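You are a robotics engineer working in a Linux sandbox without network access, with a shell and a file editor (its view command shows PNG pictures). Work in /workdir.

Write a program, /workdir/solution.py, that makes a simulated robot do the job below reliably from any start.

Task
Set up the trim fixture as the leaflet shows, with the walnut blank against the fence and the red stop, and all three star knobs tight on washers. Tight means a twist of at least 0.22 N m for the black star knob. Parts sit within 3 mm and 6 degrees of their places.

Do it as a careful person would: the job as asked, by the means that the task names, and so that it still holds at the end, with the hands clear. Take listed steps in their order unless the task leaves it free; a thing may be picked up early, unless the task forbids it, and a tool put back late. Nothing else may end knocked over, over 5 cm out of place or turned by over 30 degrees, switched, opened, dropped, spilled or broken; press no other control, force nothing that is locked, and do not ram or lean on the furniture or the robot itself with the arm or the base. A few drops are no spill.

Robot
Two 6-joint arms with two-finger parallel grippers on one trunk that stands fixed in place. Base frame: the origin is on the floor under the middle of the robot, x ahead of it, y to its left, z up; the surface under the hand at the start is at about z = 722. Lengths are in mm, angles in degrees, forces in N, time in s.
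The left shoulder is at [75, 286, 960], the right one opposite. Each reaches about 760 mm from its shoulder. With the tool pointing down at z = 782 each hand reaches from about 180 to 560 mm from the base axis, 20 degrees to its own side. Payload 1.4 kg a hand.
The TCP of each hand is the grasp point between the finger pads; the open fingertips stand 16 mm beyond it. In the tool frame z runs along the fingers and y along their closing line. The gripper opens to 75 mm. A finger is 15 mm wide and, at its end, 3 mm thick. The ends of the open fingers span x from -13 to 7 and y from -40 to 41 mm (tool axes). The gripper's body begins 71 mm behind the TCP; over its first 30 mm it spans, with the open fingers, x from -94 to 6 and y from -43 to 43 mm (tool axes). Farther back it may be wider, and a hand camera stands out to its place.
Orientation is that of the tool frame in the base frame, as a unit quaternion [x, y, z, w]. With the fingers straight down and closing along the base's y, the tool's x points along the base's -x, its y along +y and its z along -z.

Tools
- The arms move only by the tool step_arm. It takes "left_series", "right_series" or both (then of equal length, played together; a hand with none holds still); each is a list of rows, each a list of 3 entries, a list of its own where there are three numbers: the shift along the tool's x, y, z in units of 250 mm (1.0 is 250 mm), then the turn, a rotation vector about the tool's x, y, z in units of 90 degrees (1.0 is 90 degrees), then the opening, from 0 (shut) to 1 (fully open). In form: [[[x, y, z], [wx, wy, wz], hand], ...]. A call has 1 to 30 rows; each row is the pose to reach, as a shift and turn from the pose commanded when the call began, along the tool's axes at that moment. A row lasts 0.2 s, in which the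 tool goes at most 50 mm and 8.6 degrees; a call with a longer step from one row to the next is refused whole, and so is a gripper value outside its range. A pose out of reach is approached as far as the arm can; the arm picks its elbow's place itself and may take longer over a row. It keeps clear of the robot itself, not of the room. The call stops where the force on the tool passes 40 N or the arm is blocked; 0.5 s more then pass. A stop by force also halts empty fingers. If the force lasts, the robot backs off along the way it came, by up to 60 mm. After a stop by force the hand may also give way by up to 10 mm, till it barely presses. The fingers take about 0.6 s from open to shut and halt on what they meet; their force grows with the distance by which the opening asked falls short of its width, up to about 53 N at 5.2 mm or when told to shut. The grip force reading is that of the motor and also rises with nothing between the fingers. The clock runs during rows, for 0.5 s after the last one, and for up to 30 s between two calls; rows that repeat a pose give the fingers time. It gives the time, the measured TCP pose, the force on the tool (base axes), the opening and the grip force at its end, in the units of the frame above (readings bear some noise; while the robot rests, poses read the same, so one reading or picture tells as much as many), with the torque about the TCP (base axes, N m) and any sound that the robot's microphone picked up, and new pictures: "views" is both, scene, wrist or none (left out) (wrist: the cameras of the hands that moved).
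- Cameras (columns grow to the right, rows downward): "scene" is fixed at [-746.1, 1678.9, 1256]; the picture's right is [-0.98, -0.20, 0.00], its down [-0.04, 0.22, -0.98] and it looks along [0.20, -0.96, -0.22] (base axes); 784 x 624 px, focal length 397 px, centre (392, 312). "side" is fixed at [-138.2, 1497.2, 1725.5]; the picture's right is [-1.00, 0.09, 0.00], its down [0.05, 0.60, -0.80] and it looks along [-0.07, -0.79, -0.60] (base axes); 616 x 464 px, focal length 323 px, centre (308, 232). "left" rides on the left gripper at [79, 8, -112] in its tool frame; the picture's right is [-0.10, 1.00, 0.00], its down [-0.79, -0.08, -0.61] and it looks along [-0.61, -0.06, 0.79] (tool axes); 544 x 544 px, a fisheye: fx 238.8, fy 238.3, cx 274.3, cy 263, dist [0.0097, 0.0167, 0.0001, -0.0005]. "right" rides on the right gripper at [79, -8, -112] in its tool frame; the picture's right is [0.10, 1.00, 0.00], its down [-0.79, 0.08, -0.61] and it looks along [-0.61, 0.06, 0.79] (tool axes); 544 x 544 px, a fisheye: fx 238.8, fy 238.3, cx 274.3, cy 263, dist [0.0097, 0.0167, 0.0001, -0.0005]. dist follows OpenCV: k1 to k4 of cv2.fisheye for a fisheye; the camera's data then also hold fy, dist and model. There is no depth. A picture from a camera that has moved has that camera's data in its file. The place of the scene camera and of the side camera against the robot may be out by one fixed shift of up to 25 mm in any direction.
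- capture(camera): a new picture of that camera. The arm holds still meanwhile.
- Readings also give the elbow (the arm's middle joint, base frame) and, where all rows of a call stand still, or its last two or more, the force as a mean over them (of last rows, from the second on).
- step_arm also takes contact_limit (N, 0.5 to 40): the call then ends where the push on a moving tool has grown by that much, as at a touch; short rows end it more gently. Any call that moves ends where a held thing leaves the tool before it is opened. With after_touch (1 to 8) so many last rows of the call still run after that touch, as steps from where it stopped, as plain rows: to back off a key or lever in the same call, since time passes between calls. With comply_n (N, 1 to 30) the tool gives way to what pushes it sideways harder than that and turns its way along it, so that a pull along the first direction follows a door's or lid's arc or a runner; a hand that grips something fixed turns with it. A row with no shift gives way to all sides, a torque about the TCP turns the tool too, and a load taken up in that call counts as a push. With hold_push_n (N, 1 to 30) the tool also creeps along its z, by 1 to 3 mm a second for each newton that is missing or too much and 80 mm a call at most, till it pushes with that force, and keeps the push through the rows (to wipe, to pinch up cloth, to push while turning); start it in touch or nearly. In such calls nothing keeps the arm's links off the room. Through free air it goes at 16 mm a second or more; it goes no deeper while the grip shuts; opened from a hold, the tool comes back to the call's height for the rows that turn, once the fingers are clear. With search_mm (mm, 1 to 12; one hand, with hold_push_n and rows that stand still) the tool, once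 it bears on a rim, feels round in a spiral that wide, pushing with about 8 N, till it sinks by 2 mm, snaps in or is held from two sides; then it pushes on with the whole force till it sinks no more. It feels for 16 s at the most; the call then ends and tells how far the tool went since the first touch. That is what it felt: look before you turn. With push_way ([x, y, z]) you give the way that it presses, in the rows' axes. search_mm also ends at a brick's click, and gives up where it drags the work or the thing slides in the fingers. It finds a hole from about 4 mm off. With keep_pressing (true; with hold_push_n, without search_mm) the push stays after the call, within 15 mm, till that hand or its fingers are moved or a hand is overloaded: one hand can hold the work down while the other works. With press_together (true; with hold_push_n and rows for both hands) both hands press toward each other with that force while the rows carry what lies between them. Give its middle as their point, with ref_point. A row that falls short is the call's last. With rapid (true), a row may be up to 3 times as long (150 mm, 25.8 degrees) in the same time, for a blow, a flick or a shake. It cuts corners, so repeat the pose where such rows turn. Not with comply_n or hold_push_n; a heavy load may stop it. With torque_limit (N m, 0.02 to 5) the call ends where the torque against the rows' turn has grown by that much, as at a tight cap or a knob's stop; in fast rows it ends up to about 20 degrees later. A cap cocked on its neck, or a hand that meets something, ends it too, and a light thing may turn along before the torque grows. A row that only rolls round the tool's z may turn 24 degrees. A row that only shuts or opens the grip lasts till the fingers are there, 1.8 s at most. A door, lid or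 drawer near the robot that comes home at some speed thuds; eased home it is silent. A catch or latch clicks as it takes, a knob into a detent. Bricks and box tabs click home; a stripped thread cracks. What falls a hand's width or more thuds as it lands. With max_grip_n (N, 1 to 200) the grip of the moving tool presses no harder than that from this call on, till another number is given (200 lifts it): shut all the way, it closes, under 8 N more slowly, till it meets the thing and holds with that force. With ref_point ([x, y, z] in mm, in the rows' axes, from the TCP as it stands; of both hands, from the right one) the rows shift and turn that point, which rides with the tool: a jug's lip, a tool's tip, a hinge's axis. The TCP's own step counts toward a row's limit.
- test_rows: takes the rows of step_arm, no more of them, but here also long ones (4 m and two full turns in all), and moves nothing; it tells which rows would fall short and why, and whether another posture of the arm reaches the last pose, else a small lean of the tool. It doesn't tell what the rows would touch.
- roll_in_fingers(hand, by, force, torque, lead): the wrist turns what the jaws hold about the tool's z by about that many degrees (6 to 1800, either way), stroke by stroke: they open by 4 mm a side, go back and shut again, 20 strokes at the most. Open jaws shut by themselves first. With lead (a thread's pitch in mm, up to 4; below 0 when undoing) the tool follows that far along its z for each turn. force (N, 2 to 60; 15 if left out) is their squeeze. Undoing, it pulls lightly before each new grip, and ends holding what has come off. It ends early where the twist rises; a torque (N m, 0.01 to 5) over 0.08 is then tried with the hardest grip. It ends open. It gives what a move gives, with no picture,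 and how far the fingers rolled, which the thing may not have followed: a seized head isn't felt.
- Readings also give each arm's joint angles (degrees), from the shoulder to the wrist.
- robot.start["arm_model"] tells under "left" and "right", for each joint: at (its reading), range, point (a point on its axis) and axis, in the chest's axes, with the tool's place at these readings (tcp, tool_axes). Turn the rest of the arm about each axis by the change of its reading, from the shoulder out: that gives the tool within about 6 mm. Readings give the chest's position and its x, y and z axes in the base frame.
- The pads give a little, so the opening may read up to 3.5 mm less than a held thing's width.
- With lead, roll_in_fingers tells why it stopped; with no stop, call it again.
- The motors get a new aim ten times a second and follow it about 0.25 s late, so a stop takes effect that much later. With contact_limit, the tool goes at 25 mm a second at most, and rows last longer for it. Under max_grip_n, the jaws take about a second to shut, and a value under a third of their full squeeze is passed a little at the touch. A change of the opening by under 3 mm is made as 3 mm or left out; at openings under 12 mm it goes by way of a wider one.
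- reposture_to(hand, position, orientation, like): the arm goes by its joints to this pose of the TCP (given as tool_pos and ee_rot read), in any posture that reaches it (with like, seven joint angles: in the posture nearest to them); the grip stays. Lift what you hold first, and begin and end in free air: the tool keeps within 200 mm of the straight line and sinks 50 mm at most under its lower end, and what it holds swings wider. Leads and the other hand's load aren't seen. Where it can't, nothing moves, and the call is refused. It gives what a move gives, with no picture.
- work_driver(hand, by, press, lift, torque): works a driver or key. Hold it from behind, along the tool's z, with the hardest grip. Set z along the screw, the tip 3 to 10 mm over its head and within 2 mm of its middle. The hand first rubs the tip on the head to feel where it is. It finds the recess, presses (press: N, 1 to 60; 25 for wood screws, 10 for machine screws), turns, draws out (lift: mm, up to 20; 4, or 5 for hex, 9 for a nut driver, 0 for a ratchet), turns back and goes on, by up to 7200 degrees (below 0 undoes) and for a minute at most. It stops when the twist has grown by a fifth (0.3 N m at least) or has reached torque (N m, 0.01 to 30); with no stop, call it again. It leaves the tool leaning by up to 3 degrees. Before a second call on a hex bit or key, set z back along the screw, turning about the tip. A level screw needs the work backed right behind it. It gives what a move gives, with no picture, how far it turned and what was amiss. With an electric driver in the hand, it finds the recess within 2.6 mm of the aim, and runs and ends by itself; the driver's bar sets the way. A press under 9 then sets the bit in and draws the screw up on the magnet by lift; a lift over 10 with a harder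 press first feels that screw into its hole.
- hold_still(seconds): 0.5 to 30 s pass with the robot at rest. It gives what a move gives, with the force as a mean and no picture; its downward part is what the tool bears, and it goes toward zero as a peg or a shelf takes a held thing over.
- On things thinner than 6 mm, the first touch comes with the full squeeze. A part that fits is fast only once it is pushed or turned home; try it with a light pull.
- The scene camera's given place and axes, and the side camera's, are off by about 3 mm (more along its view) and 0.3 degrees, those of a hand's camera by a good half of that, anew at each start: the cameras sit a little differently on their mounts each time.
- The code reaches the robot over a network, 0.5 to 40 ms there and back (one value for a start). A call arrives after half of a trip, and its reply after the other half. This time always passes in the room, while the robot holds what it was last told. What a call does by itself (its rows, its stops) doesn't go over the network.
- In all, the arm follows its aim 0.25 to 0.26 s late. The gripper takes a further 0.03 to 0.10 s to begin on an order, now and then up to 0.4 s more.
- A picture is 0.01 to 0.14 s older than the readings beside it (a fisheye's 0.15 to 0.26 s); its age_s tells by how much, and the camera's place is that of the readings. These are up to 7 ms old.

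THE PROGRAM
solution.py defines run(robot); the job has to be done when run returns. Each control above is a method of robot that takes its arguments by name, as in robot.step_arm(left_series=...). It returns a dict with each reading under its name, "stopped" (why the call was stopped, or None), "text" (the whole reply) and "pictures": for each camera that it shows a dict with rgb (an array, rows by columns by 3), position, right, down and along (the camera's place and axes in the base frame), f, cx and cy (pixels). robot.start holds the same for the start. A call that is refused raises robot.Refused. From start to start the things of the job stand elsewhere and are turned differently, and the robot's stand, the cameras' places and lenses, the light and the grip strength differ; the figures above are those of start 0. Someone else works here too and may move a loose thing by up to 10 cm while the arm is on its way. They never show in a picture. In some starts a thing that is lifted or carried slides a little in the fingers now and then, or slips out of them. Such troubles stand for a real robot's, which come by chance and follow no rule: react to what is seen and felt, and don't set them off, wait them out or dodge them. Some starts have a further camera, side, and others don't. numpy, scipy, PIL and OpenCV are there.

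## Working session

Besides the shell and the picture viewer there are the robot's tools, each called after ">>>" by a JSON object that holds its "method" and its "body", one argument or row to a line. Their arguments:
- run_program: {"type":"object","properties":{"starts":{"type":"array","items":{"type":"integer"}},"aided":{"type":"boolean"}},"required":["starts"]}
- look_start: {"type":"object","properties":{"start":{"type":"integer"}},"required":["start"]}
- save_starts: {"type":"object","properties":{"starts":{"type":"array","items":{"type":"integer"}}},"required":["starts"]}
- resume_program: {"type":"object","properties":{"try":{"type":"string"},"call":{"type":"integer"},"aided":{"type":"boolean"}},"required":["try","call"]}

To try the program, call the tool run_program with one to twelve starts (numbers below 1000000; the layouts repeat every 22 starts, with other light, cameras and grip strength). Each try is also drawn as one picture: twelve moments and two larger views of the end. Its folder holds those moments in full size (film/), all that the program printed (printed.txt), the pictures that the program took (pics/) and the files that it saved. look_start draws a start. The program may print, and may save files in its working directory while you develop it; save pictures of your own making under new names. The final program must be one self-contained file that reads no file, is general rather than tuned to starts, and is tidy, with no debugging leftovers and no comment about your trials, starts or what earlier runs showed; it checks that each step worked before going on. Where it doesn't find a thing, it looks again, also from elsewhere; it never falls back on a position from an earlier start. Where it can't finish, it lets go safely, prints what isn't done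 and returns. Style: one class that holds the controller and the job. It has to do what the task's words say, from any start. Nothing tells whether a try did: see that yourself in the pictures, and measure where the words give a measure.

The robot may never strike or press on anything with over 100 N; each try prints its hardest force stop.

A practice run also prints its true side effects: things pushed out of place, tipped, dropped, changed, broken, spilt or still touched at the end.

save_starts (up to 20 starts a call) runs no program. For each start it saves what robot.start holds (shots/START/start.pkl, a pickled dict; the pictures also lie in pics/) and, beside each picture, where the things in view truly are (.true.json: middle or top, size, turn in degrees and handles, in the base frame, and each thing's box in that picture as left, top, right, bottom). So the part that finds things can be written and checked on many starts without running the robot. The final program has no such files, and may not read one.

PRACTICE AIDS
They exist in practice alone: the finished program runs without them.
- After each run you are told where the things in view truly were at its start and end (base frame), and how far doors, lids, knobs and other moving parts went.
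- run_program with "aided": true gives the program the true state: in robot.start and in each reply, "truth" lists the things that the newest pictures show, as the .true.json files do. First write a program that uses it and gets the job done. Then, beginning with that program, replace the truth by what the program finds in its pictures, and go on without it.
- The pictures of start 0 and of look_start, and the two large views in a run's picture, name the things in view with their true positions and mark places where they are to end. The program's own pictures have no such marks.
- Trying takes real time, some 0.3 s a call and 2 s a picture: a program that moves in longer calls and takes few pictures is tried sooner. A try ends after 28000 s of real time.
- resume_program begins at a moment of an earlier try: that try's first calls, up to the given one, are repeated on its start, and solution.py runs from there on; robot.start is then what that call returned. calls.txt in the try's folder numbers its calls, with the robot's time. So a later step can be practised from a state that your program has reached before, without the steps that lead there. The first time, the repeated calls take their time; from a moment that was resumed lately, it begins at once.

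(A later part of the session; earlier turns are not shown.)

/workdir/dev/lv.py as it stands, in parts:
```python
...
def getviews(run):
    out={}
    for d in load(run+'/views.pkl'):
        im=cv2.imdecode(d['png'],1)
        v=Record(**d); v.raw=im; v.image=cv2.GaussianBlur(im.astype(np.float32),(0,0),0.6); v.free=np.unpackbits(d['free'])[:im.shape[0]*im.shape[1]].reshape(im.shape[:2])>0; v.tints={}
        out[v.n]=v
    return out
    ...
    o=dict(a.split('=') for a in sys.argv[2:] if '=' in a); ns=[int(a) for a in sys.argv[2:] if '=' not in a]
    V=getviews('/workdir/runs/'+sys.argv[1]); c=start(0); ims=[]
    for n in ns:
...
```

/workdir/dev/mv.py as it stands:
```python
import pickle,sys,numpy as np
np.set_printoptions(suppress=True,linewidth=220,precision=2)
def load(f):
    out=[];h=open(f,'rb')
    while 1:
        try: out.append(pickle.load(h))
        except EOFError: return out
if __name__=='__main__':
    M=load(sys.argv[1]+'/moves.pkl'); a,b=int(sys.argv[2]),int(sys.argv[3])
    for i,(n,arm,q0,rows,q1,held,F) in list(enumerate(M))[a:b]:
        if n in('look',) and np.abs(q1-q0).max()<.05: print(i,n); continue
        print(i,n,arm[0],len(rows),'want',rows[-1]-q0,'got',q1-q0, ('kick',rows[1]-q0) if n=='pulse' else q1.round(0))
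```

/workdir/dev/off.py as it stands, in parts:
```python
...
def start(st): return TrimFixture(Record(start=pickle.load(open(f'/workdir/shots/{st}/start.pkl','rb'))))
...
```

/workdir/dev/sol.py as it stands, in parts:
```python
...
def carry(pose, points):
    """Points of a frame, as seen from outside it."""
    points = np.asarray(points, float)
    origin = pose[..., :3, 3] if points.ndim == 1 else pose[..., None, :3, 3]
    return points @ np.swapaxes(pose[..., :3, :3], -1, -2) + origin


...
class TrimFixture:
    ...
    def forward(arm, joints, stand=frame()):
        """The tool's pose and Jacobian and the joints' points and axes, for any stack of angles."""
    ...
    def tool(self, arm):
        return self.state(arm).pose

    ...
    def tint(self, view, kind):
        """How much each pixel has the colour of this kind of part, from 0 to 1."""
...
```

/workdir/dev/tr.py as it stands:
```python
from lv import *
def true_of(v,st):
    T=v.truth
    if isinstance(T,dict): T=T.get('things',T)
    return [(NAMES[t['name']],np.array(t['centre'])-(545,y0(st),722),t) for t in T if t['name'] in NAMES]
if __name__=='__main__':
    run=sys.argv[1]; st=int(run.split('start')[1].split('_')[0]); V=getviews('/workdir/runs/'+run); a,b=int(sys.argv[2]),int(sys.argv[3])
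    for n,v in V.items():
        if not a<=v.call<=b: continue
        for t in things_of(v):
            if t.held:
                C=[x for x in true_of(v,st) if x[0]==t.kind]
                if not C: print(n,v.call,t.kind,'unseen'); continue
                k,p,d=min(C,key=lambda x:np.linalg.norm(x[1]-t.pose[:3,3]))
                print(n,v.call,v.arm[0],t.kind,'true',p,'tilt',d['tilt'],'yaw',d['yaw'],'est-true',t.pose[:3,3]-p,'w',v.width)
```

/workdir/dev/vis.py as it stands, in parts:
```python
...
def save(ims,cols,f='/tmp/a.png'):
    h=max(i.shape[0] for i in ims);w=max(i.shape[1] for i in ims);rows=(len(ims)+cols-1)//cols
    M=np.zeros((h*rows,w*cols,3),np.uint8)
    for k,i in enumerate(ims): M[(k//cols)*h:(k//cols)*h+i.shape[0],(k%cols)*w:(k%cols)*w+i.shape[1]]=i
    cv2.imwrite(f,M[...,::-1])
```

>>> {"method": "run_program", "body": {
  "starts": [110,111,112,113,114,115,117,118,121,122,128,130]
}}

```text
start 110: the program ran to its end; ended at 104 s after 55 calls; force stops 0; side effects: none; picture: runs/020_start110/film.png
truly, at the start (base frame, mm): brass dowel pin middle [460.0, -183.0, 759.0], turned -90.0 degrees; brass dowel pin middle [460.0, -227.0, 759.0], turned -90.0 degrees; beech fence bar middle [545.0, 345.0, 749.0], turned 0.0 degrees; red stop block middle [631.0, -106.0, 742.0], turned -156.0 degrees; walnut edging blank middle [600.0, 418.0, 744.0], turned -178.0 degrees; yellow featherboard middle [592.0, 501.0, 742.0], turned -158.0 degrees; thick steel washer middle [460.0, -122.0, 743.0], turned -90.0 degrees; thick steel washer middle [515.0, -122.0, 743.0], turned -90.0 degrees; thick steel washer middle [570.0, -122.0, 743.0], turned -90.0 degrees; black star knob middle [443.0, -48.0, 746.0], turned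 -74.0 degrees; black star knob middle [530.0, -195.0, 746.0], turned 0.0 degrees; black star knob middle [558.0, -314.0, 734.0], turned -119.0 degrees; studded fixture plate middle [510.0, 140.0, 759.0], turned -90.0 degrees; fixture parts board middle [545.0, 140.0, 735.0], turned -90.0 degrees
truly, at the end (base frame, mm): brass dowel pin middle [460.0, -183.0, 759.0], turned -90.0 degrees; brass dowel pin middle [460.0, -227.0, 759.0], turned -90.0 degrees; beech fence bar middle [545.0, 345.0, 749.0], turned 0.0 degrees; red stop block middle [631.0, -106.0, 742.0], turned -156.0 degrees; walnut edging blank middle [600.0, 418.0, 744.0], turned -178.0 degrees; yellow featherboard middle [592.0, 501.0, 742.0], turned -158.0 degrees; thick steel washer middle [460.0, -122.0, 743.0], turned -90.0 degrees; thick steel washer middle [515.0, -122.0, 743.0], turned -90.0 degrees; thick steel washer middle [570.0, -122.0, 743.0], turned -90.0 degrees; black star knob middle [443.0, -48.0, 746.0], turned -74.0 degrees; black star knob middle [530.0, -195.0, 746.0], turned 0.0 degrees; black star knob middle [558.0, -314.0, 734.0], turned -119.0 degrees; studded fixture plate middle [510.0, 140.0, 759.0], turned -90.0 degrees; fixture parts board middle [545.0, 140.0, 735.0], turned -90.0 degrees; trim fixture leaflet middle [820.0, 140.0, 855.0], turned -90.0 degrees

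start 111: the program ran to its end; ended at 106 s after 55 calls; force stops 0; side effects: none; picture: runs/020_start111/film.png
truly, at the start (base frame, mm): brass dowel pin middle [460.0, -183.0, 759.0], turned -90.0 degrees; brass dowel pin middle [460.0, -227.0, 759.0], turned -90.0 degrees; beech fence bar middle [545.0, 345.0, 749.0], turned 0.0 degrees; red stop block middle [654.0, 36.0, 742.0], turned -144.0 degrees; walnut edging blank middle [545.0, 405.0, 744.0], turned 0.0 degrees; yellow featherboard middle [584.0, 504.0, 742.0], turned -165.0 degrees; thick steel washer middle [460.0, -122.0, 743.0], turned -90.0 degrees; thick steel washer middle [515.0, -122.0, 743.0], turned -90.0 degrees; thick steel washer middle [570.0, -122.0, 743.0], turned -90.0 degrees; black star knob middle [412.0, -77.0, 746.0], turned -177.0 degrees; black star knob middle [579.0, -179.0, 746.0], turned 58.0 degrees; black star knob middle [644.0, -277.0, 737.0], turned 152.0 degrees; studded fixture plate middle [510.0, 140.0, 759.0], turned -90.0 degrees
truly, at the end (base frame, mm): brass dowel pin middle [460.0, -183.0, 759.0], turned -90.0 degrees; brass dowel pin middle [460.0, -227.0, 759.0], turned -90.0 degrees; beech fence bar middle [545.0, 345.0, 749.0], turned 0.0 degrees; red stop block middle [654.0, 36.0, 742.0], turned -144.0 degrees; walnut edging blank middle [545.0, 405.0, 744.0], turned 0.0 degrees; yellow featherboard middle [584.0, 504.0, 742.0], turned -165.0 degrees; thick steel washer middle [460.0, -122.0, 743.0], turned -90.0 degrees; thick steel washer middle [515.0, -122.0, 743.0], turned -90.0 degrees; thick steel washer middle [570.0, -122.0, 743.0], turned -90.0 degrees; black star knob middle [412.0, -77.0, 746.0], turned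 -177.0 degrees; black star knob middle [579.0, -179.0, 746.0], turned 58.0 degrees; black star knob middle [644.0, -277.0, 737.0], turned 152.0 degrees; studded fixture plate middle [510.0, 140.0, 759.0], turned -90.0 degrees; fixture parts board middle [545.0, 140.0, 735.0], turned -90.0 degrees; trim fixture leaflet middle [820.0, 140.0, 855.0], turned -90.0 degrees

start 112: the program ran to its end; ended at 107 s after 55 calls; force stops 0; side effects: none; picture: runs/020_start112/film.png
truly, at the start (base frame, mm): brass dowel pin middle [460.0, -183.0, 759.0], turned -90.0 degrees; brass dowel pin middle [460.0, -227.0, 759.0], turned -90.0 degrees; beech fence bar middle [545.0, 345.0, 749.0], turned 0.0 degrees; red stop block middle [687.0, 90.0, 742.0], turned 179.0 degrees; walnut edging blank middle [545.0, 405.0, 744.0], turned 0.0 degrees; yellow featherboard middle [572.0, 527.0, 742.0], turned -136.0 degrees; thick steel washer middle [460.0, -122.0, 743.0], turned -90.0 degrees; thick steel washer middle [515.0, -122.0, 743.0], turned -90.0 degrees; thick steel washer middle [570.0, -122.0, 743.0], turned -90.0 degrees; black star knob middle [367.0, -89.0, 739.0], turned 119.0 degrees; black star knob middle [539.0, -278.0, 737.0], turned -157.0 degrees; black star knob middle [636.0, -159.0, 746.0], turned 132.0 degrees; studded fixture plate middle [510.0, 140.0, 759.0], turned -90.0 degrees; fixture parts board middle [545.0, 140.0, 735.0], turned -90.0 degrees
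truly, at the end (base frame, mm): brass dowel pin middle [460.0, -183.0, 759.0], turned -90.0 degrees; brass dowel pin middle [460.0, -227.0, 759.0], turned -90.0 degrees; beech fence bar middle [545.0, 345.0, 749.0], turned 0.0 degrees; red stop block middle [687.0, 90.0, 742.0], turned 179.0 degrees; walnut edging blank middle [545.0, 405.0, 744.0], turned 0.0 degrees; yellow featherboard middle [572.0, 527.0, 742.0], turned -136.0 degrees; thick steel washer middle [460.0, -122.0, 743.0], turned -90.0 degrees; thick steel washer middle [515.0, -122.0, 743.0], turned -90.0 degrees; thick steel washer middle [570.0, -122.0, 743.0], turned -90.0 degrees; black star knob middle [367.0, -89.0, 739.0], turned 119.0 degrees; black star knob middle [539.0, -278.0, 737.0], turned -157.0 degrees; black star knob middle [636.0, -159.0, 746.0], turned 132.0 degrees; studded fixture plate middle [510.0, 140.0, 759.0], turned -90.0 degrees; fixture parts board middle [545.0, 140.0, 735.0], turned -90.0 degrees; trim fixture leaflet middle [820.0, 140.0, 855.0], turned -90.0 degrees

start 113: the program ran to its end; ended at 106 s after 55 calls; force stops 0; side effects: none; picture: runs/020_start113/film.png
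truly, at the start (base frame, mm): brass dowel pin middle [460.0, -183.0, 759.0], turned -90.0 degrees; brass dowel pin middle [460.0, -227.0, 759.0], turned -90.0 degrees; beech fence bar middle [545.0, 345.0, 749.0], turned 0.0 degrees; red stop block middle [658.0, 142.0, 742.0], turned 87.0 degrees; walnut edging blank middle [590.0, 398.0, 744.0], turned -3.0 degrees; yellow featherboard middle [626.0, 514.0, 742.0], turned -107.0 degrees; thick steel washer middle [460.0, -122.0, 743.0], turned -90.0 degrees; thick steel washer middle [515.0, -122.0, 743.0], turned -90.0 degrees; thick steel washer middle [570.0, -122.0, 743.0], turned -90.0 degrees; black star knob middle [370.0, -90.0, 737.0], turned 34.0 degrees; black star knob middle [579.0, -271.0, 735.0], turned 163.0 degrees; black star knob middle [605.0, -195.0, 746.0], turned 0.0 degrees; studded fixture plate middle [510.0, 140.0, 759.0], turned -90.0 degrees; fixture parts board middle [545.0, 140.0, 735.0], turned -90.0 degrees
truly, at the end (base frame, mm): brass dowel pin middle [460.0, -183.0, 759.0], turned -90.0 degrees; brass dowel pin middle [460.0, -227.0, 759.0], turned -90.0 degrees; beech fence bar middle [545.0, 345.0, 749.0], turned 0.0 degrees; red stop block middle [658.0, 142.0, 742.0], turned 87.0 degrees; walnut edging blank middle [590.0, 398.0, 744.0], turned -3.0 degrees; yellow featherboard middle [626.0, 514.0, 742.0], turned -107.0 degrees; thick steel washer middle [460.0, -122.0, 743.0], turned -90.0 degrees; thick steel washer middle [515.0, -122.0, 743.0], turned -90.0 degrees; thick steel washer middle [570.0, -122.0, 743.0], turned -90.0 degrees; black star knob middle [370.0, -90.0, 737.0], turned 34.0 degrees; black star knob middle [579.0, -271.0, 735.0], turned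 163.0 degrees; black star knob middle [605.0, -195.0, 746.0], turned 0.0 degrees; fixture parts board middle [545.0, 140.0, 735.0], turned -90.0 degrees; studded fixture plate middle [510.0, 140.0, 759.0], turned -90.0 degrees; trim fixture leaflet middle [820.0, 140.0, 855.0], turned -90.0 degrees

start 114: the program ran to its end; ended at 103 s after 55 calls; force stops 0; side effects: none; picture: runs/020_start114/film.png
truly, at the start (base frame, mm): brass dowel pin middle [460.0, -183.0, 759.0], turned -90.0 degrees; brass dowel pin middle [460.0, -227.0, 759.0], turned -90.0 degrees; beech fence bar middle [545.0, 345.0, 749.0], turned 0.0 degrees; red stop block middle [665.0, 79.0, 742.0], turned -173.0 degrees; walnut edging blank middle [545.0, 405.0, 744.0], turned 0.0 degrees; yellow featherboard middle [620.0, 503.0, 742.0], turned -76.0 degrees; thick steel washer middle [460.0, -122.0, 743.0], turned -90.0 degrees; thick steel washer middle [515.0, -122.0, 743.0], turned -90.0 degrees; thick steel washer middle [570.0, -122.0, 743.0], turned -90.0 degrees; black star knob middle [424.0, -76.0, 746.0], turned 94.0 degrees; black star knob middle [595.0, -246.0, 746.0], turned -171.0 degrees; black star knob middle [645.0, -183.0, 746.0], turned -172.0 degrees; studded fixture plate middle [510.0, 140.0, 759.0], turned -90.0 degrees; fixture parts board middle [545.0, 140.0, 735.0], turned -90.0 degrees
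truly, at the end (base frame, mm): brass dowel pin middle [460.0, -183.0, 759.0], turned -90.0 degrees; brass dowel pin middle [460.0, -227.0, 759.0], turned -90.0 degrees; beech fence bar middle [545.0, 345.0, 749.0], turned 0.0 degrees; red stop block middle [665.0, 79.0, 742.0], turned -173.0 degrees; walnut edging blank middle [545.0, 405.0, 744.0], turned 0.0 degrees; yellow featherboard middle [620.0, 503.0, 742.0], turned -76.0 degrees; thick steel washer middle [460.0, -122.0, 743.0], turned -90.0 degrees; thick steel washer middle [515.0, -122.0, 743.0], turned -90.0 degrees; thick steel washer middle [570.0, -122.0, 743.0], turned -90.0 degrees; black star knob middle [424.0, -76.0, 746.0], turned 94.0 degrees; black star knob middle [645.0, -183.0, 746.0], turned -172.0 degrees; fixture parts board middle [545.0, 140.0, 735.0], turned -90.0 degrees; studded fixture plate middle [510.0, 140.0, 759.0], turned -90.0 degrees; trim fixture leaflet middle [820.0, 140.0, 855.0], turned -90.0 degrees

start 115: the program ran to its end; ended at 104 s after 55 calls; force stops 0; side effects: none; picture: runs/020_start115/film.png
truly, at the start (base frame, mm): brass dowel pin middle [460.0, -283.0, 759.0], turned -90.0 degrees; brass dowel pin middle [460.0, -327.0, 759.0], turned -90.0 degrees; beech fence bar middle [545.0, 245.0, 749.0], turned 0.0 degrees; red stop block middle [606.0, -156.0, 742.0], turned 84.0 degrees; walnut edging blank middle [545.0, 305.0, 744.0], turned 0.0 degrees; yellow featherboard middle [630.0, 413.0, 742.0], turned -59.0 degrees; thick steel washer middle [460.0, -222.0, 743.0], turned -90.0 degrees; thick steel washer middle [515.0, -222.0, 743.0], turned -90.0 degrees; thick steel washer middle [570.0, -222.0, 743.0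], turned -90.0 degrees; black star knob middle [365.0, -151.0, 739.0], turned 80.0 degrees; black star knob middle [532.0, -315.0, 746.0], turned -86.0 degrees; black star knob middle [642.0, -278.0, 746.0], turned 6.0 degrees; studded fixture plate middle [510.0, 40.0, 759.0], turned -90.0 degrees; fixture parts board middle [545.0, 40.0, 735.0], turned -90.0 degrees
truly, at the end (base frame, mm): brass dowel pin middle [460.0, -327.0, 759.0], turned -90.0 degrees; beech fence bar middle [545.0, 245.0, 749.0], turned 0.0 degrees; red stop block middle [606.0, -156.0, 742.0], turned 84.0 degrees; walnut edging blank middle [545.0, 305.0, 744.0], turned 0.0 degrees; yellow featherboard middle [630.0, 413.0, 742.0], turned -59.0 degrees; thick steel washer middle [460.0, -222.0, 743.0], turned -90.0 degrees; thick steel washer middle [515.0, -222.0, 743.0], turned -90.0 degrees; black star knob middle [365.0, -151.0, 739.0], turned 80.0 degrees; black star knob middle [532.0, -315.0, 746.0], turned -86.0 degrees; black star knob middle [642.0, -278.0, 746.0], turned 6.0 degrees; fixture parts board middle [545.0, 40.0, 735.0], turned -90.0 degrees; studded fixture plate middle [510.0, 40.0, 759.0], turned -90.0 degrees; trim fixture leaflet middle [820.0, 42.0, 855.0], turned -90.0 degrees

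start 117: the program ran to its end; ended at 103 s after 55 calls; force stops 0; side effects: none; picture: runs/020_start117/film.png
truly, at the start (base frame, mm): brass dowel pin middle [460.0, -233.0, 759.0], turned -90.0 degrees; brass dowel pin middle [460.0, -277.0, 759.0], turned -90.0 degrees; beech fence bar middle [535.0, 302.0, 749.0], turned 177.0 degrees; red stop block middle [663.0, -144.0, 742.0], turned 56.0 degrees; walnut edging blank middle [545.0, 355.0, 744.0], turned 0.0 degrees; yellow featherboard middle [511.0, 474.0, 742.0], turned -36.0 degrees; thick steel washer middle [460.0, -172.0, 743.0], turned -90.0 degrees; thick steel washer middle [515.0, -172.0, 743.0], turned -90.0 degrees; thick steel washer middle [570.0, -172.0, 743.0], turned -90.0 degrees; black star knob middle [387.0, -112.0, 746.0], turned -99.0 degrees; black star knob middle [530.0, -245.0, 746.0], turned 0.0 degrees; black star knob middle [599.0, -272.0, 746.0], turned 127.0 degrees; studded fixture plate middle [510.0, 90.0, 759.0], turned -90.0 degrees; fixture parts board middle [545.0, 90.0, 735.0], turned -90.0 degrees
truly, at the end (base frame, mm): brass dowel pin middle [460.0, -233.0, 759.0], turned -90.0 degrees; brass dowel pin middle [460.0, -277.0, 759.0], turned -90.0 degrees; beech fence bar middle [535.0, 302.0, 749.0], turned 177.0 degrees; red stop block middle [663.0, -144.0, 742.0], turned 56.0 degrees; walnut edging blank middle [545.0, 355.0, 744.0], turned 0.0 degrees; yellow featherboard middle [511.0, 474.0, 742.0], turned -36.0 degrees; thick steel washer middle [460.0, -172.0, 743.0], turned -90.0 degrees; thick steel washer middle [515.0, -172.0, 743.0], turned -90.0 degrees; black star knob middle [387.0, -112.0, 746.0], turned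 -99.0 degrees; black star knob middle [530.0, -245.0, 746.0], turned 0.0 degrees; black star knob middle [599.0, -272.0, 746.0], turned 127.0 degrees; studded fixture plate middle [510.0, 90.0, 759.0], turned -90.0 degrees; fixture parts board middle [545.0, 90.0, 735.0], turned -90.0 degrees

start 118: the program ran to its end; ended at 107 s after 55 calls; force stops 0; side effects: none; picture: runs/020_start118/film.png
truly, at the start (base frame, mm): brass dowel pin middle [460.0, -183.0, 759.0], turned -90.0 degrees; brass dowel pin middle [460.0, -227.0, 759.0], turned -90.0 degrees; beech fence bar middle [545.0, 345.0, 749.0], turned 0.0 degrees; red stop block middle [655.0, 4.0, 742.0], turned 142.0 degrees; walnut edging blank middle [545.0, 405.0, 744.0], turned 0.0 degrees; yellow featherboard middle [605.0, 546.0, 741.0], turned 48.0 degrees; thick steel washer middle [460.0, -122.0, 743.0], turned -90.0 degrees; thick steel washer middle [515.0, -122.0, 743.0], turned -90.0 degrees; thick steel washer middle [570.0, -122.0, 743.0], turned -90.0 degrees; black star knob middle [372.0, -69.0, 735.0], turned -25.0 degrees; black star knob middle [510.0, -236.0, 746.0], turned 60.0 degrees; black star knob middle [596.0, -243.0, 746.0], turned -169.0 degrees; studded fixture plate middle [510.0, 140.0, 759.0], turned -90.0 degrees; fixture parts board middle [545.0, 140.0, 735.0], turned -90.0 degrees
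truly, at the end (base frame, mm): brass dowel pin middle [460.0, -183.0, 759.0], turned -90.0 degrees; brass dowel pin middle [460.0, -227.0, 759.0], turned -90.0 degrees; beech fence bar middle [545.0, 345.0, 749.0], turned 0.0 degrees; red stop block middle [655.0, 4.0, 742.0], turned 142.0 degrees; walnut edging blank middle [545.0, 405.0, 744.0], turned 0.0 degrees; yellow featherboard middle [605.0, 546.0, 741.0], turned 48.0 degrees; thick steel washer middle [460.0, -122.0, 743.0], turned -90.0 degrees; thick steel washer middle [515.0, -122.0, 743.0], turned -90.0 degrees; thick steel washer middle [570.0, -122.0, 743.0], turned -90.0 degrees; black star knob middle [372.0, -69.0, 735.0], turned -25.0 degrees; black star knob middle [510.0, -236.0, 746.0], turned 60.0 degrees; black star knob middle [596.0, -243.0, 746.0], turned -169.0 degrees; studded fixture plate middle [510.0, 140.0, 759.0], turned -90.0 degrees; fixture parts board middle [545.0, 140.0, 735.0], turned -90.0 degrees; trim fixture leaflet middle [820.0, 140.0, 855.0], turned -90.0 degrees

start 121: the program ran to its end; ended at 105 s after 55 calls; force stops 0; side effects: none; picture: runs/020_start121/film.png
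truly, at the start (base frame, mm): brass dowel pin middle [460.0, -183.0, 759.0], turned -90.0 degrees; brass dowel pin middle [460.0, -227.0, 759.0], turned -90.0 degrees; beech fence bar middle [545.0, 345.0, 749.0], turned 0.0 degrees; red stop block middle [680.0, 122.0, 742.0], turned -169.0 degrees; walnut edging blank middle [632.0, 408.0, 744.0], turned 176.0 degrees; yellow featherboard middle [544.0, 529.0, 742.0], turned -111.0 degrees; thick steel washer middle [460.0, -122.0, 743.0], turned -90.0 degrees; thick steel washer middle [515.0, -122.0, 743.0], turned -90.0 degrees; thick steel washer middle [570.0, -122.0, 743.0], turned -90.0 degrees; black star knob middle [418.0, -62.0, 746.0], turned -100.0 degrees; black star knob middle [556.0, -272.0, 735.0], turned -62.0 degrees; black star knob middle [625.0, -275.0, 737.0], turned -6.0 degrees
truly, at the end (base frame, mm): brass dowel pin middle [460.0, -183.0, 759.0], turned -90.0 degrees; brass dowel pin middle [460.0, -227.0, 759.0], turned -90.0 degrees; beech fence bar middle [545.0, 345.0, 749.0], turned 0.0 degrees; red stop block middle [680.0, 122.0, 742.0], turned -169.0 degrees; walnut edging blank middle [632.0, 408.0, 744.0], turned 176.0 degrees; yellow featherboard middle [544.0, 529.0, 742.0], turned -111.0 degrees; thick steel washer middle [460.0, -122.0, 743.0], turned -90.0 degrees; thick steel washer middle [515.0, -122.0, 743.0], turned -90.0 degrees; thick steel washer middle [570.0, -122.0, 743.0], turned -90.0 degrees; black star knob middle [418.0, -62.0, 746.0], turned -100.0 degrees; black star knob middle [556.0, -272.0, 735.0], turned -62.0 degrees; black star knob middle [625.0, -275.0, 737.0], turned -6.0 degrees; studded fixture plate middle [510.0, 140.0, 759.0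], turned -90.0 degrees; fixture parts board middle [545.0, 140.0, 735.0], turned -90.0 degrees

start 122: the program ran to its end; ended at 103 s after 55 calls; force stops 0; side effects: none; picture: runs/020_start122/film.png
truly, at the start (base frame, mm): brass dowel pin middle [460.0, -183.0, 759.0], turned -90.0 degrees; brass dowel pin middle [460.0, -227.0, 759.0], turned -90.0 degrees; beech fence bar middle [545.0, 345.0, 749.0], turned 0.0 degrees; red stop block middle [644.0, -69.0, 742.0], turned -8.0 degrees; walnut edging blank middle [610.0, 393.0, 744.0], turned -178.0 degrees; yellow featherboard middle [492.0, 544.0, 741.0], turned 99.0 degrees; thick steel washer middle [460.0, -122.0, 743.0], turned -90.0 degrees; thick steel washer middle [515.0, -122.0, 743.0], turned -90.0 degrees; thick steel washer middle [570.0, -122.0, 743.0], turned -90.0 degrees; black star knob middle [470.0, -65.0, 746.0], turned 0.0 degrees; black star knob middle [516.0, -247.0, 746.0], turned -72.0 degrees; black star knob middle [566.0, -190.0, 746.0], turned -4.0 degrees; studded fixture plate middle [510.0, 140.0, 759.0], turned -90.0 degrees; fixture parts board middle [545.0, 140.0, 735.0], turned -90.0 degrees
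truly, at the end (base frame, mm): brass dowel pin middle [460.0, -183.0, 759.0], turned -90.0 degrees; brass dowel pin middle [460.0, -227.0, 759.0], turned -90.0 degrees; beech fence bar middle [545.0, 345.0, 749.0], turned 0.0 degrees; red stop block middle [644.0, -69.0, 742.0], turned -8.0 degrees; walnut edging blank middle [610.0, 393.0, 744.0], turned -178.0 degrees; yellow featherboard middle [492.0, 544.0, 741.0], turned 99.0 degrees; thick steel washer middle [460.0, -122.0, 743.0], turned -90.0 degrees; thick steel washer middle [515.0, -122.0, 743.0], turned -90.0 degrees; thick steel washer middle [570.0, -122.0, 743.0], turned -90.0 degrees; black star knob middle [470.0, -65.0, 746.0], turned 0.0 degrees; black star knob middle [516.0, -247.0, 746.0], turned -72.0 degrees; black star knob middle [566.0, -190.0, 746.0], turned -4.0 degrees; studded fixture plate middle [510.0, 140.0, 759.0], turned -90.0 degrees; fixture parts board middle [545.0, 140.0, 735.0], turned -90.0 degrees

start 128: the program ran to its end; ended at 106 s after 55 calls; force stops 0; side effects: none; picture: runs/020_start128/film.png
truly, at the start (base frame, mm): brass dowel pin middle [460.0, -183.0, 759.0], turned -90.0 degrees; brass dowel pin middle [460.0, -227.0, 759.0], turned -90.0 degrees; beech fence bar middle [545.0, 345.0, 749.0], turned 0.0 degrees; red stop block middle [655.0, 25.0, 742.0], turned -118.0 degrees; walnut edging blank middle [569.0, 418.0, 744.0], turned 9.0 degrees; yellow featherboard middle [512.0, 538.0, 742.0], turned 26.0 degrees; thick steel washer middle [460.0, -122.0, 743.0], turned -90.0 degrees; thick steel washer middle [515.0, -122.0, 743.0], turned -90.0 degrees; thick steel washer middle [570.0, -122.0, 743.0], turned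 -90.0 degrees; black star knob middle [405.0, -85.0, 746.0], turned 93.0 degrees; black star knob middle [566.0, -229.0, 746.0], turned 24.0 degrees; black star knob middle [628.0, -282.0, 739.0], turned -11.0 degrees; studded fixture plate middle [510.0, 140.0, 759.0], turned -90.0 degrees
truly, at the end (base frame, mm): brass dowel pin middle [460.0, -183.0, 759.0], turned -90.0 degrees; brass dowel pin middle [460.0, -227.0, 759.0], turned -90.0 degrees; beech fence bar middle [545.0, 345.0, 749.0], turned 0.0 degrees; red stop block middle [655.0, 25.0, 742.0], turned -118.0 degrees; walnut edging blank middle [569.0, 418.0, 744.0], turned 9.0 degrees; yellow featherboard middle [512.0, 538.0, 742.0], turned 26.0 degrees; thick steel washer middle [460.0, -122.0, 743.0], turned -90.0 degrees; thick steel washer middle [515.0, -122.0, 743.0], turned -90.0 degrees; thick steel washer middle [570.0, -122.0, 743.0], turned -90.0 degrees; black star knob middle [405.0, -85.0, 746.0], turned 93.0 degrees; black star knob middle [566.0, -229.0, 746.0], turned 24.0 degrees; black star knob middle [628.0, -282.0, 739.0], turned -11.0 degrees; studded fixture plate middle [510.0, 140.0, 759.0], turned -90.0 degrees; fixture parts board middle [545.0, 140.0, 735.0], turned -90.0 degrees

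start 130: the program ran to its end; ended at 102 s after 55 calls; force stops 0; side effects: none; picture: runs/020_start130/film.png
truly, at the start (base frame, mm): brass dowel pin middle [460.0, -183.0, 759.0], turned -90.0 degrees; brass dowel pin middle [460.0, -227.0, 759.0], turned -90.0 degrees; beech fence bar middle [545.0, 345.0, 749.0], turned 0.0 degrees; red stop block middle [637.0, -48.0, 742.0], turned 52.0 degrees; walnut edging blank middle [502.0, 387.0, 744.0], turned 176.0 degrees; yellow featherboard middle [547.0, 548.0, 741.0], turned -59.0 degrees; thick steel washer middle [460.0, -122.0, 743.0], turned -90.0 degrees; thick steel washer middle [515.0, -122.0, 743.0], turned -90.0 degrees; thick steel washer middle [570.0, -122.0, 743.0], turned -90.0 degrees; black star knob middle [394.0, -99.0, 746.0], turned 33.0 degrees; black star knob middle [536.0, -282.0, 739.0], turned 141.0 degrees; black star knob middle [578.0, -195.0, 746.0], turned 68.0 degrees; studded fixture plate middle [510.0, 140.0, 759.0], turned -90.0 degrees; fixture parts board middle [545.0, 140.0, 735.0], turned -90.0 degrees
truly, at the end (base frame, mm): brass dowel pin middle [460.0, -183.0, 759.0], turned -90.0 degrees; brass dowel pin middle [460.0, -227.0, 759.0], turned -90.0 degrees; beech fence bar middle [545.0, 345.0, 749.0], turned 0.0 degrees; red stop block middle [637.0, -48.0, 742.0], turned 52.0 degrees; walnut edging blank middle [502.0, 387.0, 744.0], turned 176.0 degrees; yellow featherboard middle [547.0, 548.0, 741.0], turned -59.0 degrees; thick steel washer middle [460.0, -122.0, 743.0], turned -90.0 degrees; thick steel washer middle [515.0, -122.0, 743.0], turned -90.0 degrees; thick steel washer middle [570.0, -122.0, 743.0],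 turned -90.0 degrees; black star knob middle [394.0, -99.0, 746.0], turned 33.0 degrees; black star knob middle [536.0, -282.0, 739.0], turned 141.0 degrees; black star knob middle [578.0, -195.0, 746.0], turned 68.0 degrees; studded fixture plate middle [510.0, 140.0, 759.0], turned -90.0 degrees; fixture parts board middle [545.0, 140.0, 735.0], turned -90.0 degrees
```

```bash
cd /workdir && grep -h "view" runs/020_start112/log.txt | sed 's/  */ /g' | head -24; cd dev && export OMP_NUM_THREADS=1 OPENBLAS_NUM_THREADS=1 && cat > sv.py <<'E'
from lv import *
V=getviews('/workdir/runs/'+sys.argv[1]); ns=[int(a) for a in sys.argv[2:]]
ims=[]
for n in ns:
    im=V[n].raw.copy(); cs,_=cv2.findContours(V[n].free.astype(np.uint8),cv2.RETR_LIST,cv2.CHAIN_APPROX_NONE); cv2.drawContours(im,cs,-1,(0,255,0),1)
    im=cv2.resize(im,(380,380),interpolation=cv2.INTER_AREA); cv2.putText(im,'#%d'%n,(3,16),0,0.5,(255,0,0)); ims.append(im)
save(ims,4)
E
python3 sv.py 020_start112 0 1 2 3 4 5 6 7 8 9 10 11
```

```text
7 view 0 l 243/473 [-12.8 11.3 -0.9 0.5 -1.3 -0.8]
9 view 1 l 135/215 [-0.9 1.6 -2. -0.3 0. 0.1]
11 view 2 l 168/356 [ 1.2 -2.1 -0.6 -0.4 0. -0. ]
13 view 3 l 155/344 [-0.6 0.5 -1.4 0.2 -0.1 -0.2]
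15 view 4 l 193/330 [ 0.1 0.1 0.7 0. -0.1 -0. ]
18 view 5 r 253/430 [-13.6 14. -2.1 -1.1 0.1 -1.7]
20 view 6 r 212/361 [ 3.2 0.7 -0.2 -0. -0.4 -0. ]
22 view 7 r 256/450 [ 0.8 2.6 0.7 0.2 0.4 -0. ]
24 view 8 r 155/315 [ 1.8 -1.8 -1.7 -0.4 -0.2 -0. ]
26 view 9 r 163/319 [-0.9 0.1 0.7 -0.5 0.1 0. ]
28 view 10 r 109/147 [ 0.7 0.2 -0.9 0.4 -0.1 -0.1]
30 view 11 r 233/383 [ 0.5 -0.3 0.1 0.1 0.1 -0.2]
32 view 12 r 75/106 [ 0.6 -1.2 0.5 0.1 -0. 0. ]
34 view 13 r 181/338 [-0.1 0.8 -0.4 0. 0.2 -0.1]
36 view 14 r 287/484 [ 0.6 0.3 0.4 -0.1 -0.2 -0.1]
38 view 15 r 215/355 [ 0.6 -0.1 0.4 -0.1 0.1 0.1]
40 view 16 r 242/415 [ 1. 1.1 0.5 -0.1 0.1 0. ]
42 view 17 r 162/276 [-0.2 -0.1 0.3 -0. -0. 0.1]
45 view 18 l 126/210 [ 0.6 0.5 -0.3 0.2 0. 0.1]
47 view 19 l 57/113 [ 0.3 0.4 0.2 0.2 -0. -0.2]
49 view 20 l 162/322 [-0.6 0.3 -0.6 -0.2 -0.1 0.1]
51 view 21 l 96/152 [ 0.1 -0. -0.1 -0.1 -0.2 0.1]
53 view 22 l 69/120 [-0. -0.5 0.3 -0.1 -0.1 0.1]
55 view 23 l 48/69 [ 0.2 0.5 0.3 -0. -0. 0.2]
```

View /tmp/a.png

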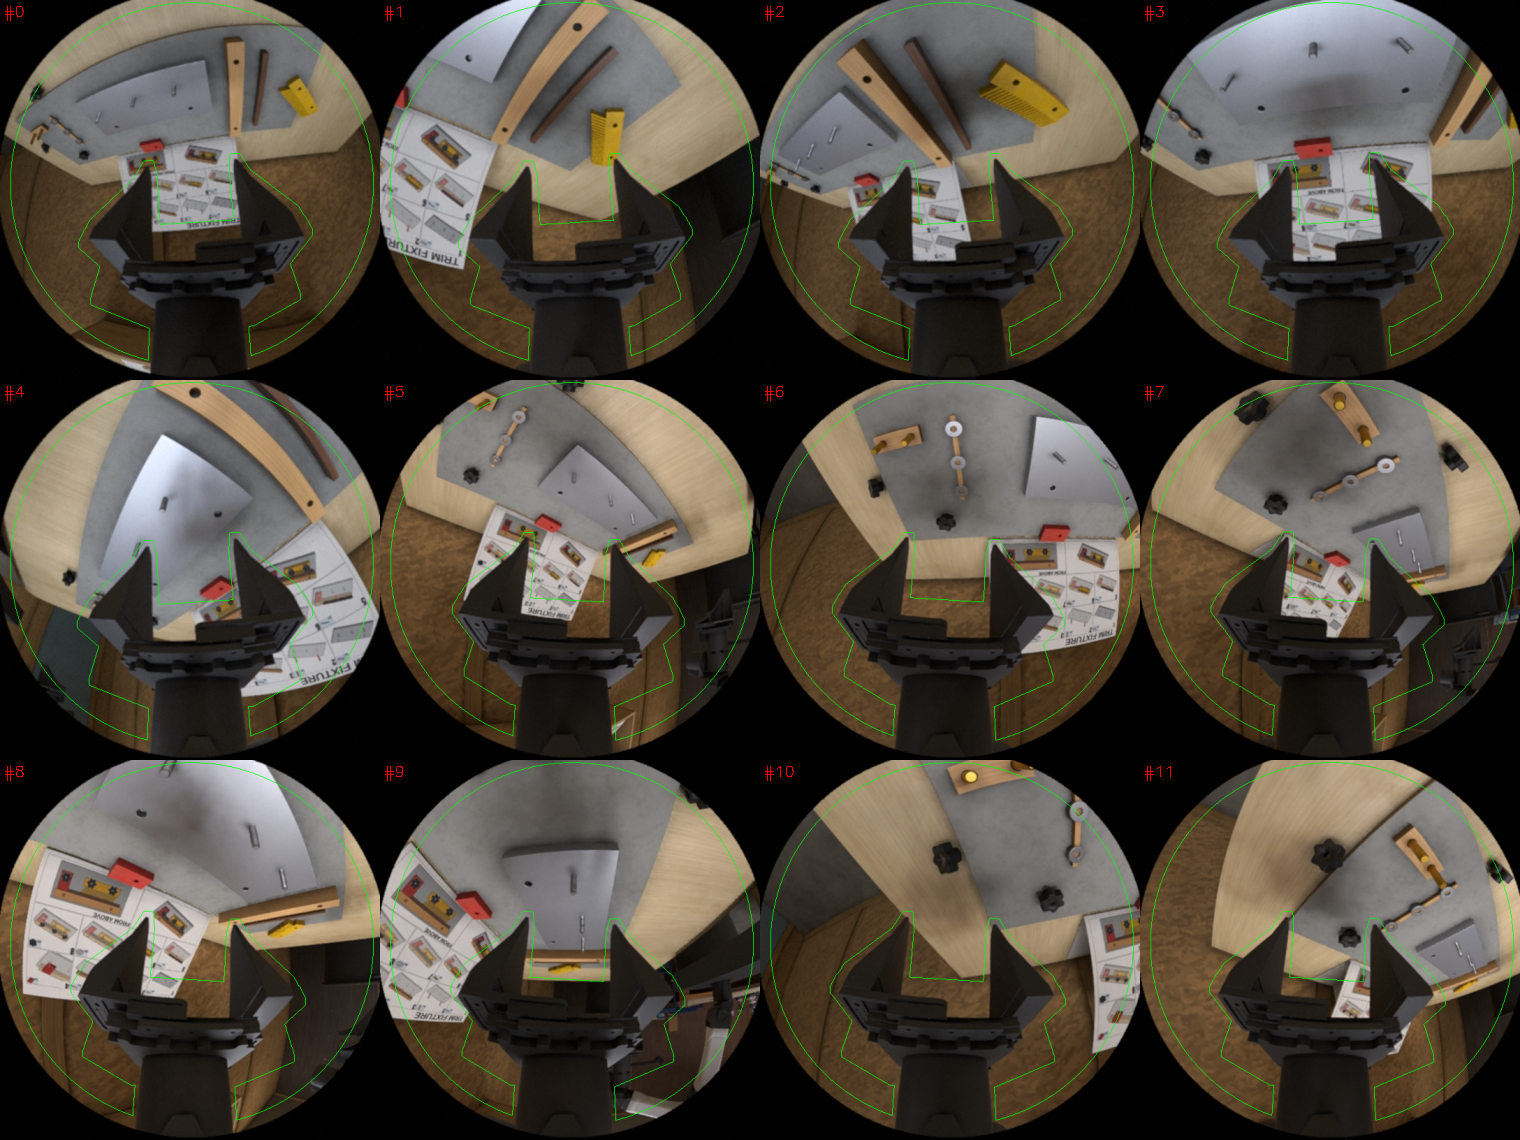

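```bash
cd /workdir/dev && export OMP_NUM_THREADS=1 OPENBLAS_NUM_THREADS=1 && cat > tv.py <<'E'
from lv import *
c=start(0); ims=[]
col={'stop':(255,0,0),'featherboard':(255,255,0),'fence':(0,200,0),'blank':(255,0,255),'knob':(0,90,255),'pin':(0,255,255)}
for a in sys.argv[1:]:
    run,ns=a.split(':'); V=getviews('/workdir/runs/'+run)
    for n in ns.split(','):
        v=V[int(n)]; im=np.zeros((544,544,3))
        for k in ('knob','pin','fence','blank','stop','featherboard'):
            t=c.tint(v,k)[...,None]*v.free[...,None]; im=im*(1-t)+t*col[k]
        for i in (v.raw,im.astype(np.uint8)): ims.append(cv2.resize(i[:400],(380,280),interpolation=cv2.INTER_AREA))
save(ims,4)
E
python3 tv.py 020_start112:2,7 020_start115:2,7 020_start118:2,6 020_start128:1,11
```

```text
(no output)
```

View /tmp/a.png

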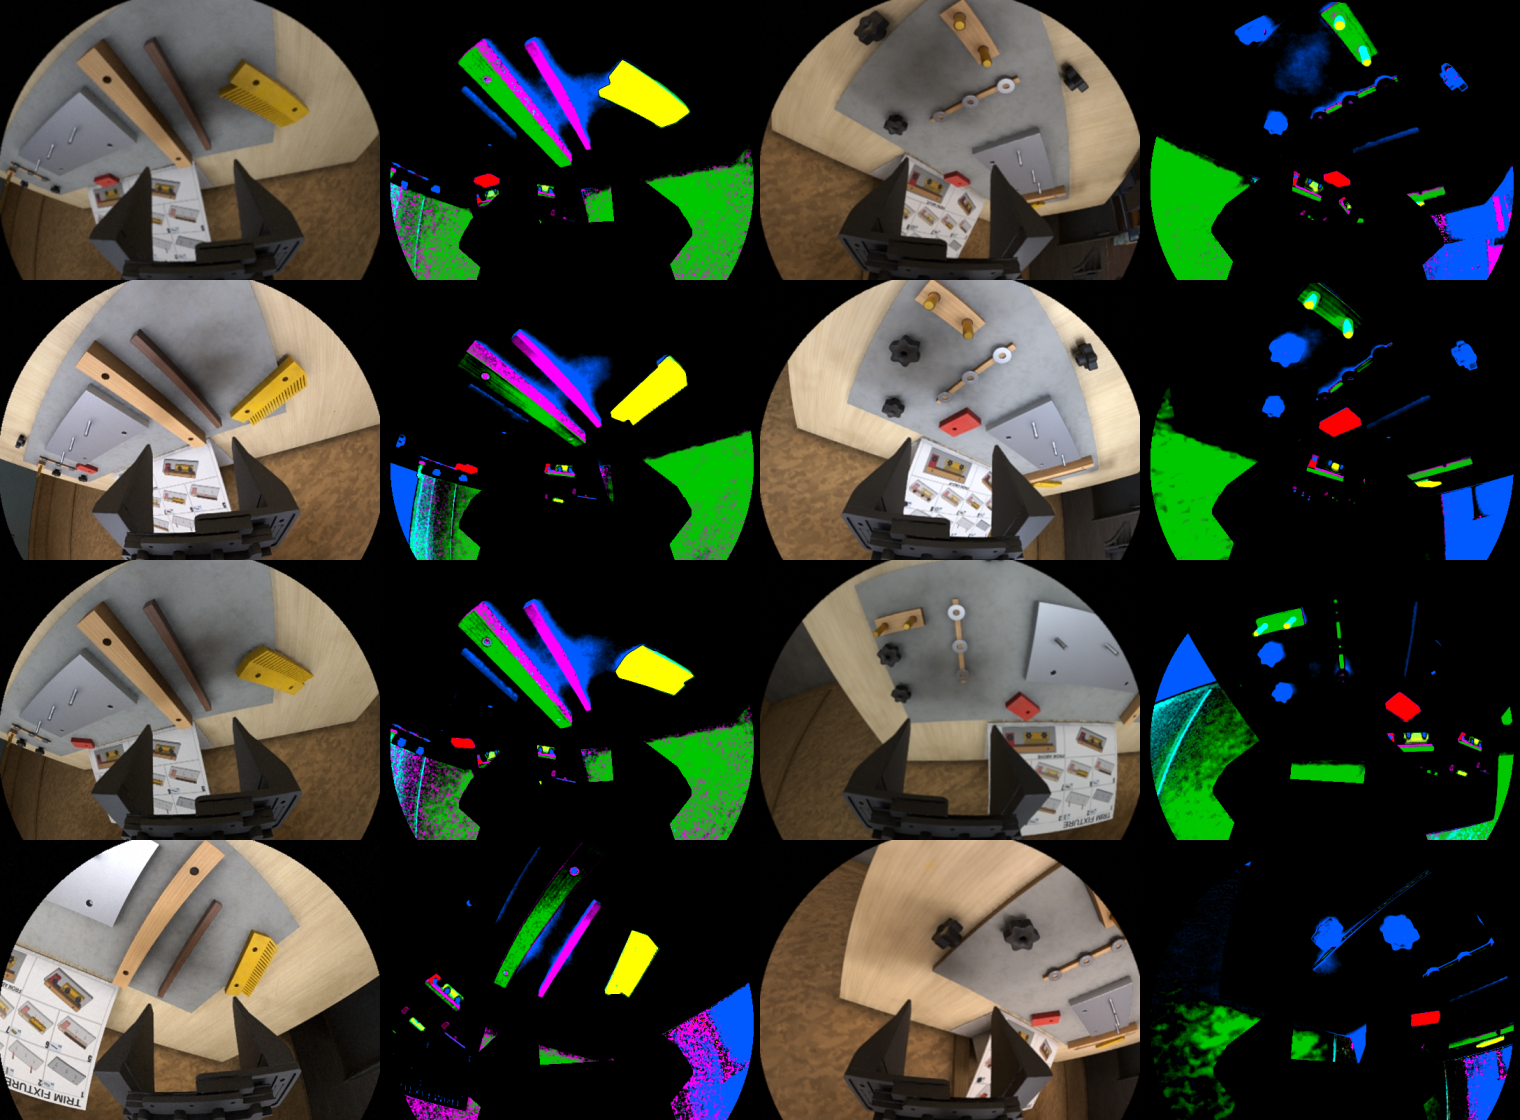

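```bash
cd /workdir && awk '$1+0>=176 && $1+0<=212' runs/017_start16/log.txt | sed 's/  */ /g; s/\[ /[/g' | cut -c1-130; cd dev; python3 tr.py 017_start16 176 215
```

```text
180 gripped 10.8 [-0.2 -0.2 -1.2 -0.4 0.2 0.1]
181 view 49 l 81/164 [1.3 -0. 0.3 -0. 0.1 0.1]
181 refine blank 27/67 [0.1 -0.6 -0. -0.1 -0.2 0.5] at [-0.6 264.4 21.9]
184 view 50 l 128/228 [1.1 -0. -1.4 -0.1 -0.1 -0. ]
184 refine blank 38/67 [0.2 0.2 0.2 -0.1 -0.8 -0.3] at [-137.9 30.4 53.2]
184 refine blank 38/66 [0.2 0.3 0.8 -0.1 -0.9 -0.3] at [-137.9 30.5 53.8]
186 view 51 l 128/233 [0.2 -0.3 -0.1 0. -0.1 0. ]
186 refine blank 39/67 [0.3 0.2 0.2 -0. -0.8 -0.4] at [-139.9 30.4 50.8]
186 refine blank 40/66 [0.2 0.5 1.5 0.5 -0.7 -0.4] at [-139.9 30.8 52.1]
186 line 0 [123.4 -9.4 -7.5 1.6 12.9 165.3] 11.98
199 view 52 l 151/268 [0.9 -0.8 -0. -0.3 0.1 -0. ]
199 refine blank 29/67 [0.2 0.3 -0.3 0.8 -0.5 -0.1] at [-101.6 -0.5 57.4]
199 refine blank 31/68 [0.6 0.4 -1.1 4.6 1.4 1. ] at [-101.2 -0.4 56.6]
199 line 1 [81.4 23.5 -15.2 -25.3 32.5 163.1] 19.65
212 view 53 l 54/111 [3.7 2.4 0.8 -0.1 -0.4 -0.7]
212 refine blank 11/67 [-0.4 0. -0.3 -0.1 0.2 0.2] at [-196.3 116.3 173.6]
212 refine blank 26/66 [-1.9 -5.2 1.5 9.1 -1.9 6.9] at [-197.8 111.1 175.4]
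212 SLID
212 line 2 [175.4 -99.9 -138.1 -54.9 38.8 -11.5] 142.6
50 184 l blank true [-137.   31.   53.] tilt 8 yaw 104.0 est-true [-1.14 -0.81  0.03] w 10.8
51 186 l blank true [-139.   31.   51.] tilt 9 yaw 105.0 est-true [-0.95 -0.6  -0.25] w 10.8
52 199 l blank true [-102.    0.   59.] tilt 24 yaw 100.0 est-true [ 0.39 -0.52 -1.1 ] w 10.8
53 212 l blank true [-193.  123.  172.] tilt 76 yaw -37.0 est-true [-2.8  -6.79  1.38] w 10.8
```

```bash
cd /workdir && grep "PLAN blank" runs/017_start16/log.txt | head -3; cd dev; python3 - <<'E'
from lv import *
V=getviews('/workdir/runs/017_start16')
for n in (48,49,50,51): print(n,V[n].joints,V[n].tool[:3,3],[p[:3,:3].round(2).tolist() for k,p,pl,h in V[n].parts if k=='blank'])
c=start(16); print(c.arms[0].limits)
E
```

```text
173 PLAN blank left 4.49 1 tilt 5.0 5.0 [ 20.3  55.7  68.4  50.2  89.2 -74.5]
48 [-10.38  55.53  62.4   53.48  93.49 -14.9 ] [-24.39 268.1   77.86] [[[-1.0, -0.0, 0.0], [0.0, -1.0, 0.0], [0.0, 0.0, 1.0]]]
49 [-10.01  59.06  66.49  45.01  93.4  -14.7 ] [-21.57 264.97  31.92] [[[-1.0, 0.0, -0.0], [-0.0, -1.0, 0.0], [-0.0, 0.0, 1.0]]]
50 [ 18.52  30.15 111.94  35.15  90.09 117.59] [-133.67   11.39   65.71] [[[0.25, 0.97, 0.01], [-0.96, 0.25, 0.14], [0.13, -0.05, 0.99]]]
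51 [ 18.14  30.11 112.91  34.14  89.17 117.49] [-135.59   11.65   63.56] [[[0.25, 0.97, -0.0], [-0.96, 0.24, 0.16], [0.15, -0.04, 0.99]]]
[[-148.  -88.    2.  -88.    2. -118.]
 [ 173.  118.  175.   88.  178.  118.]]
```

```bash
cd /workdir/dev; python3 - <<'E'
from off import *
c=start(16)
for arm in c.arms:
  for q in ([20,55,68,50,90,-75],[20,55,68,50,90,40],[-30,55,68,30,90,0],[-30,55,68,30,70,90]):
    local=c.forward(arm,np.array(q,float)).pose
    wrist = carry(local, (-44, 0, -160)) - arm.points[0]
    bearing = np.degrees(np.arctan2(wrist[..., 1], wrist[..., 0]))
    h=np.degrees(np.arctan2(-local[..., 0, 1], local[..., 1, 1]))
    print(q,'bearing',round(bearing),'heading',round(h))
print(c.arms[0].points,c.arms[0].axes,c.arms[0].at,c.arms[0].home)
E
```

```text
[20, 55, 68, 50, 90, -75] bearing -20 heading -95
[20, 55, 68, 50, 90, 40] bearing -20 heading 20
[-30, 55, 68, 30, 90, 0] bearing 30 heading 30
[-30, 55, 68, 30, 70, 90] bearing 30 heading 120
[20, 55, 68, 50, 90, -75] bearing 20 heading 95
[20, 55, 68, 50, 90, 40] bearing 20 heading -20
[-30, 55, 68, 30, 90, 0] bearing -30 heading -30
[-30, 55, 68, 30, 70, 90] bearing -30 heading -120
[[  60.2  300.   919. ]
 [  77.2  310.5  959.9]
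 [  96.8  322.6 1222.9]
 [ 311.5  454.9 1218.7]
 [ 344.8  475.5 1144.4]
 [ 310.9  454.8 1109.4]] [[ 0.   0.  -1. ]
 [-0.5  0.9  0. ]
 [-0.5  0.9  0. ]
 [-0.5  0.9  0. ]
 [ 0.9  0.5 -0. ]
 [ 0.  -0.   1. ]] [-31.7   5.   99.7  75.6  90.3 -31.2] [[ -1.   -0.   -0.  265.8]
 [ -0.    1.    0.  454.7]
 [  0.    0.   -1.  978.7]
 [  0.    0.    0.    1. ]]
```

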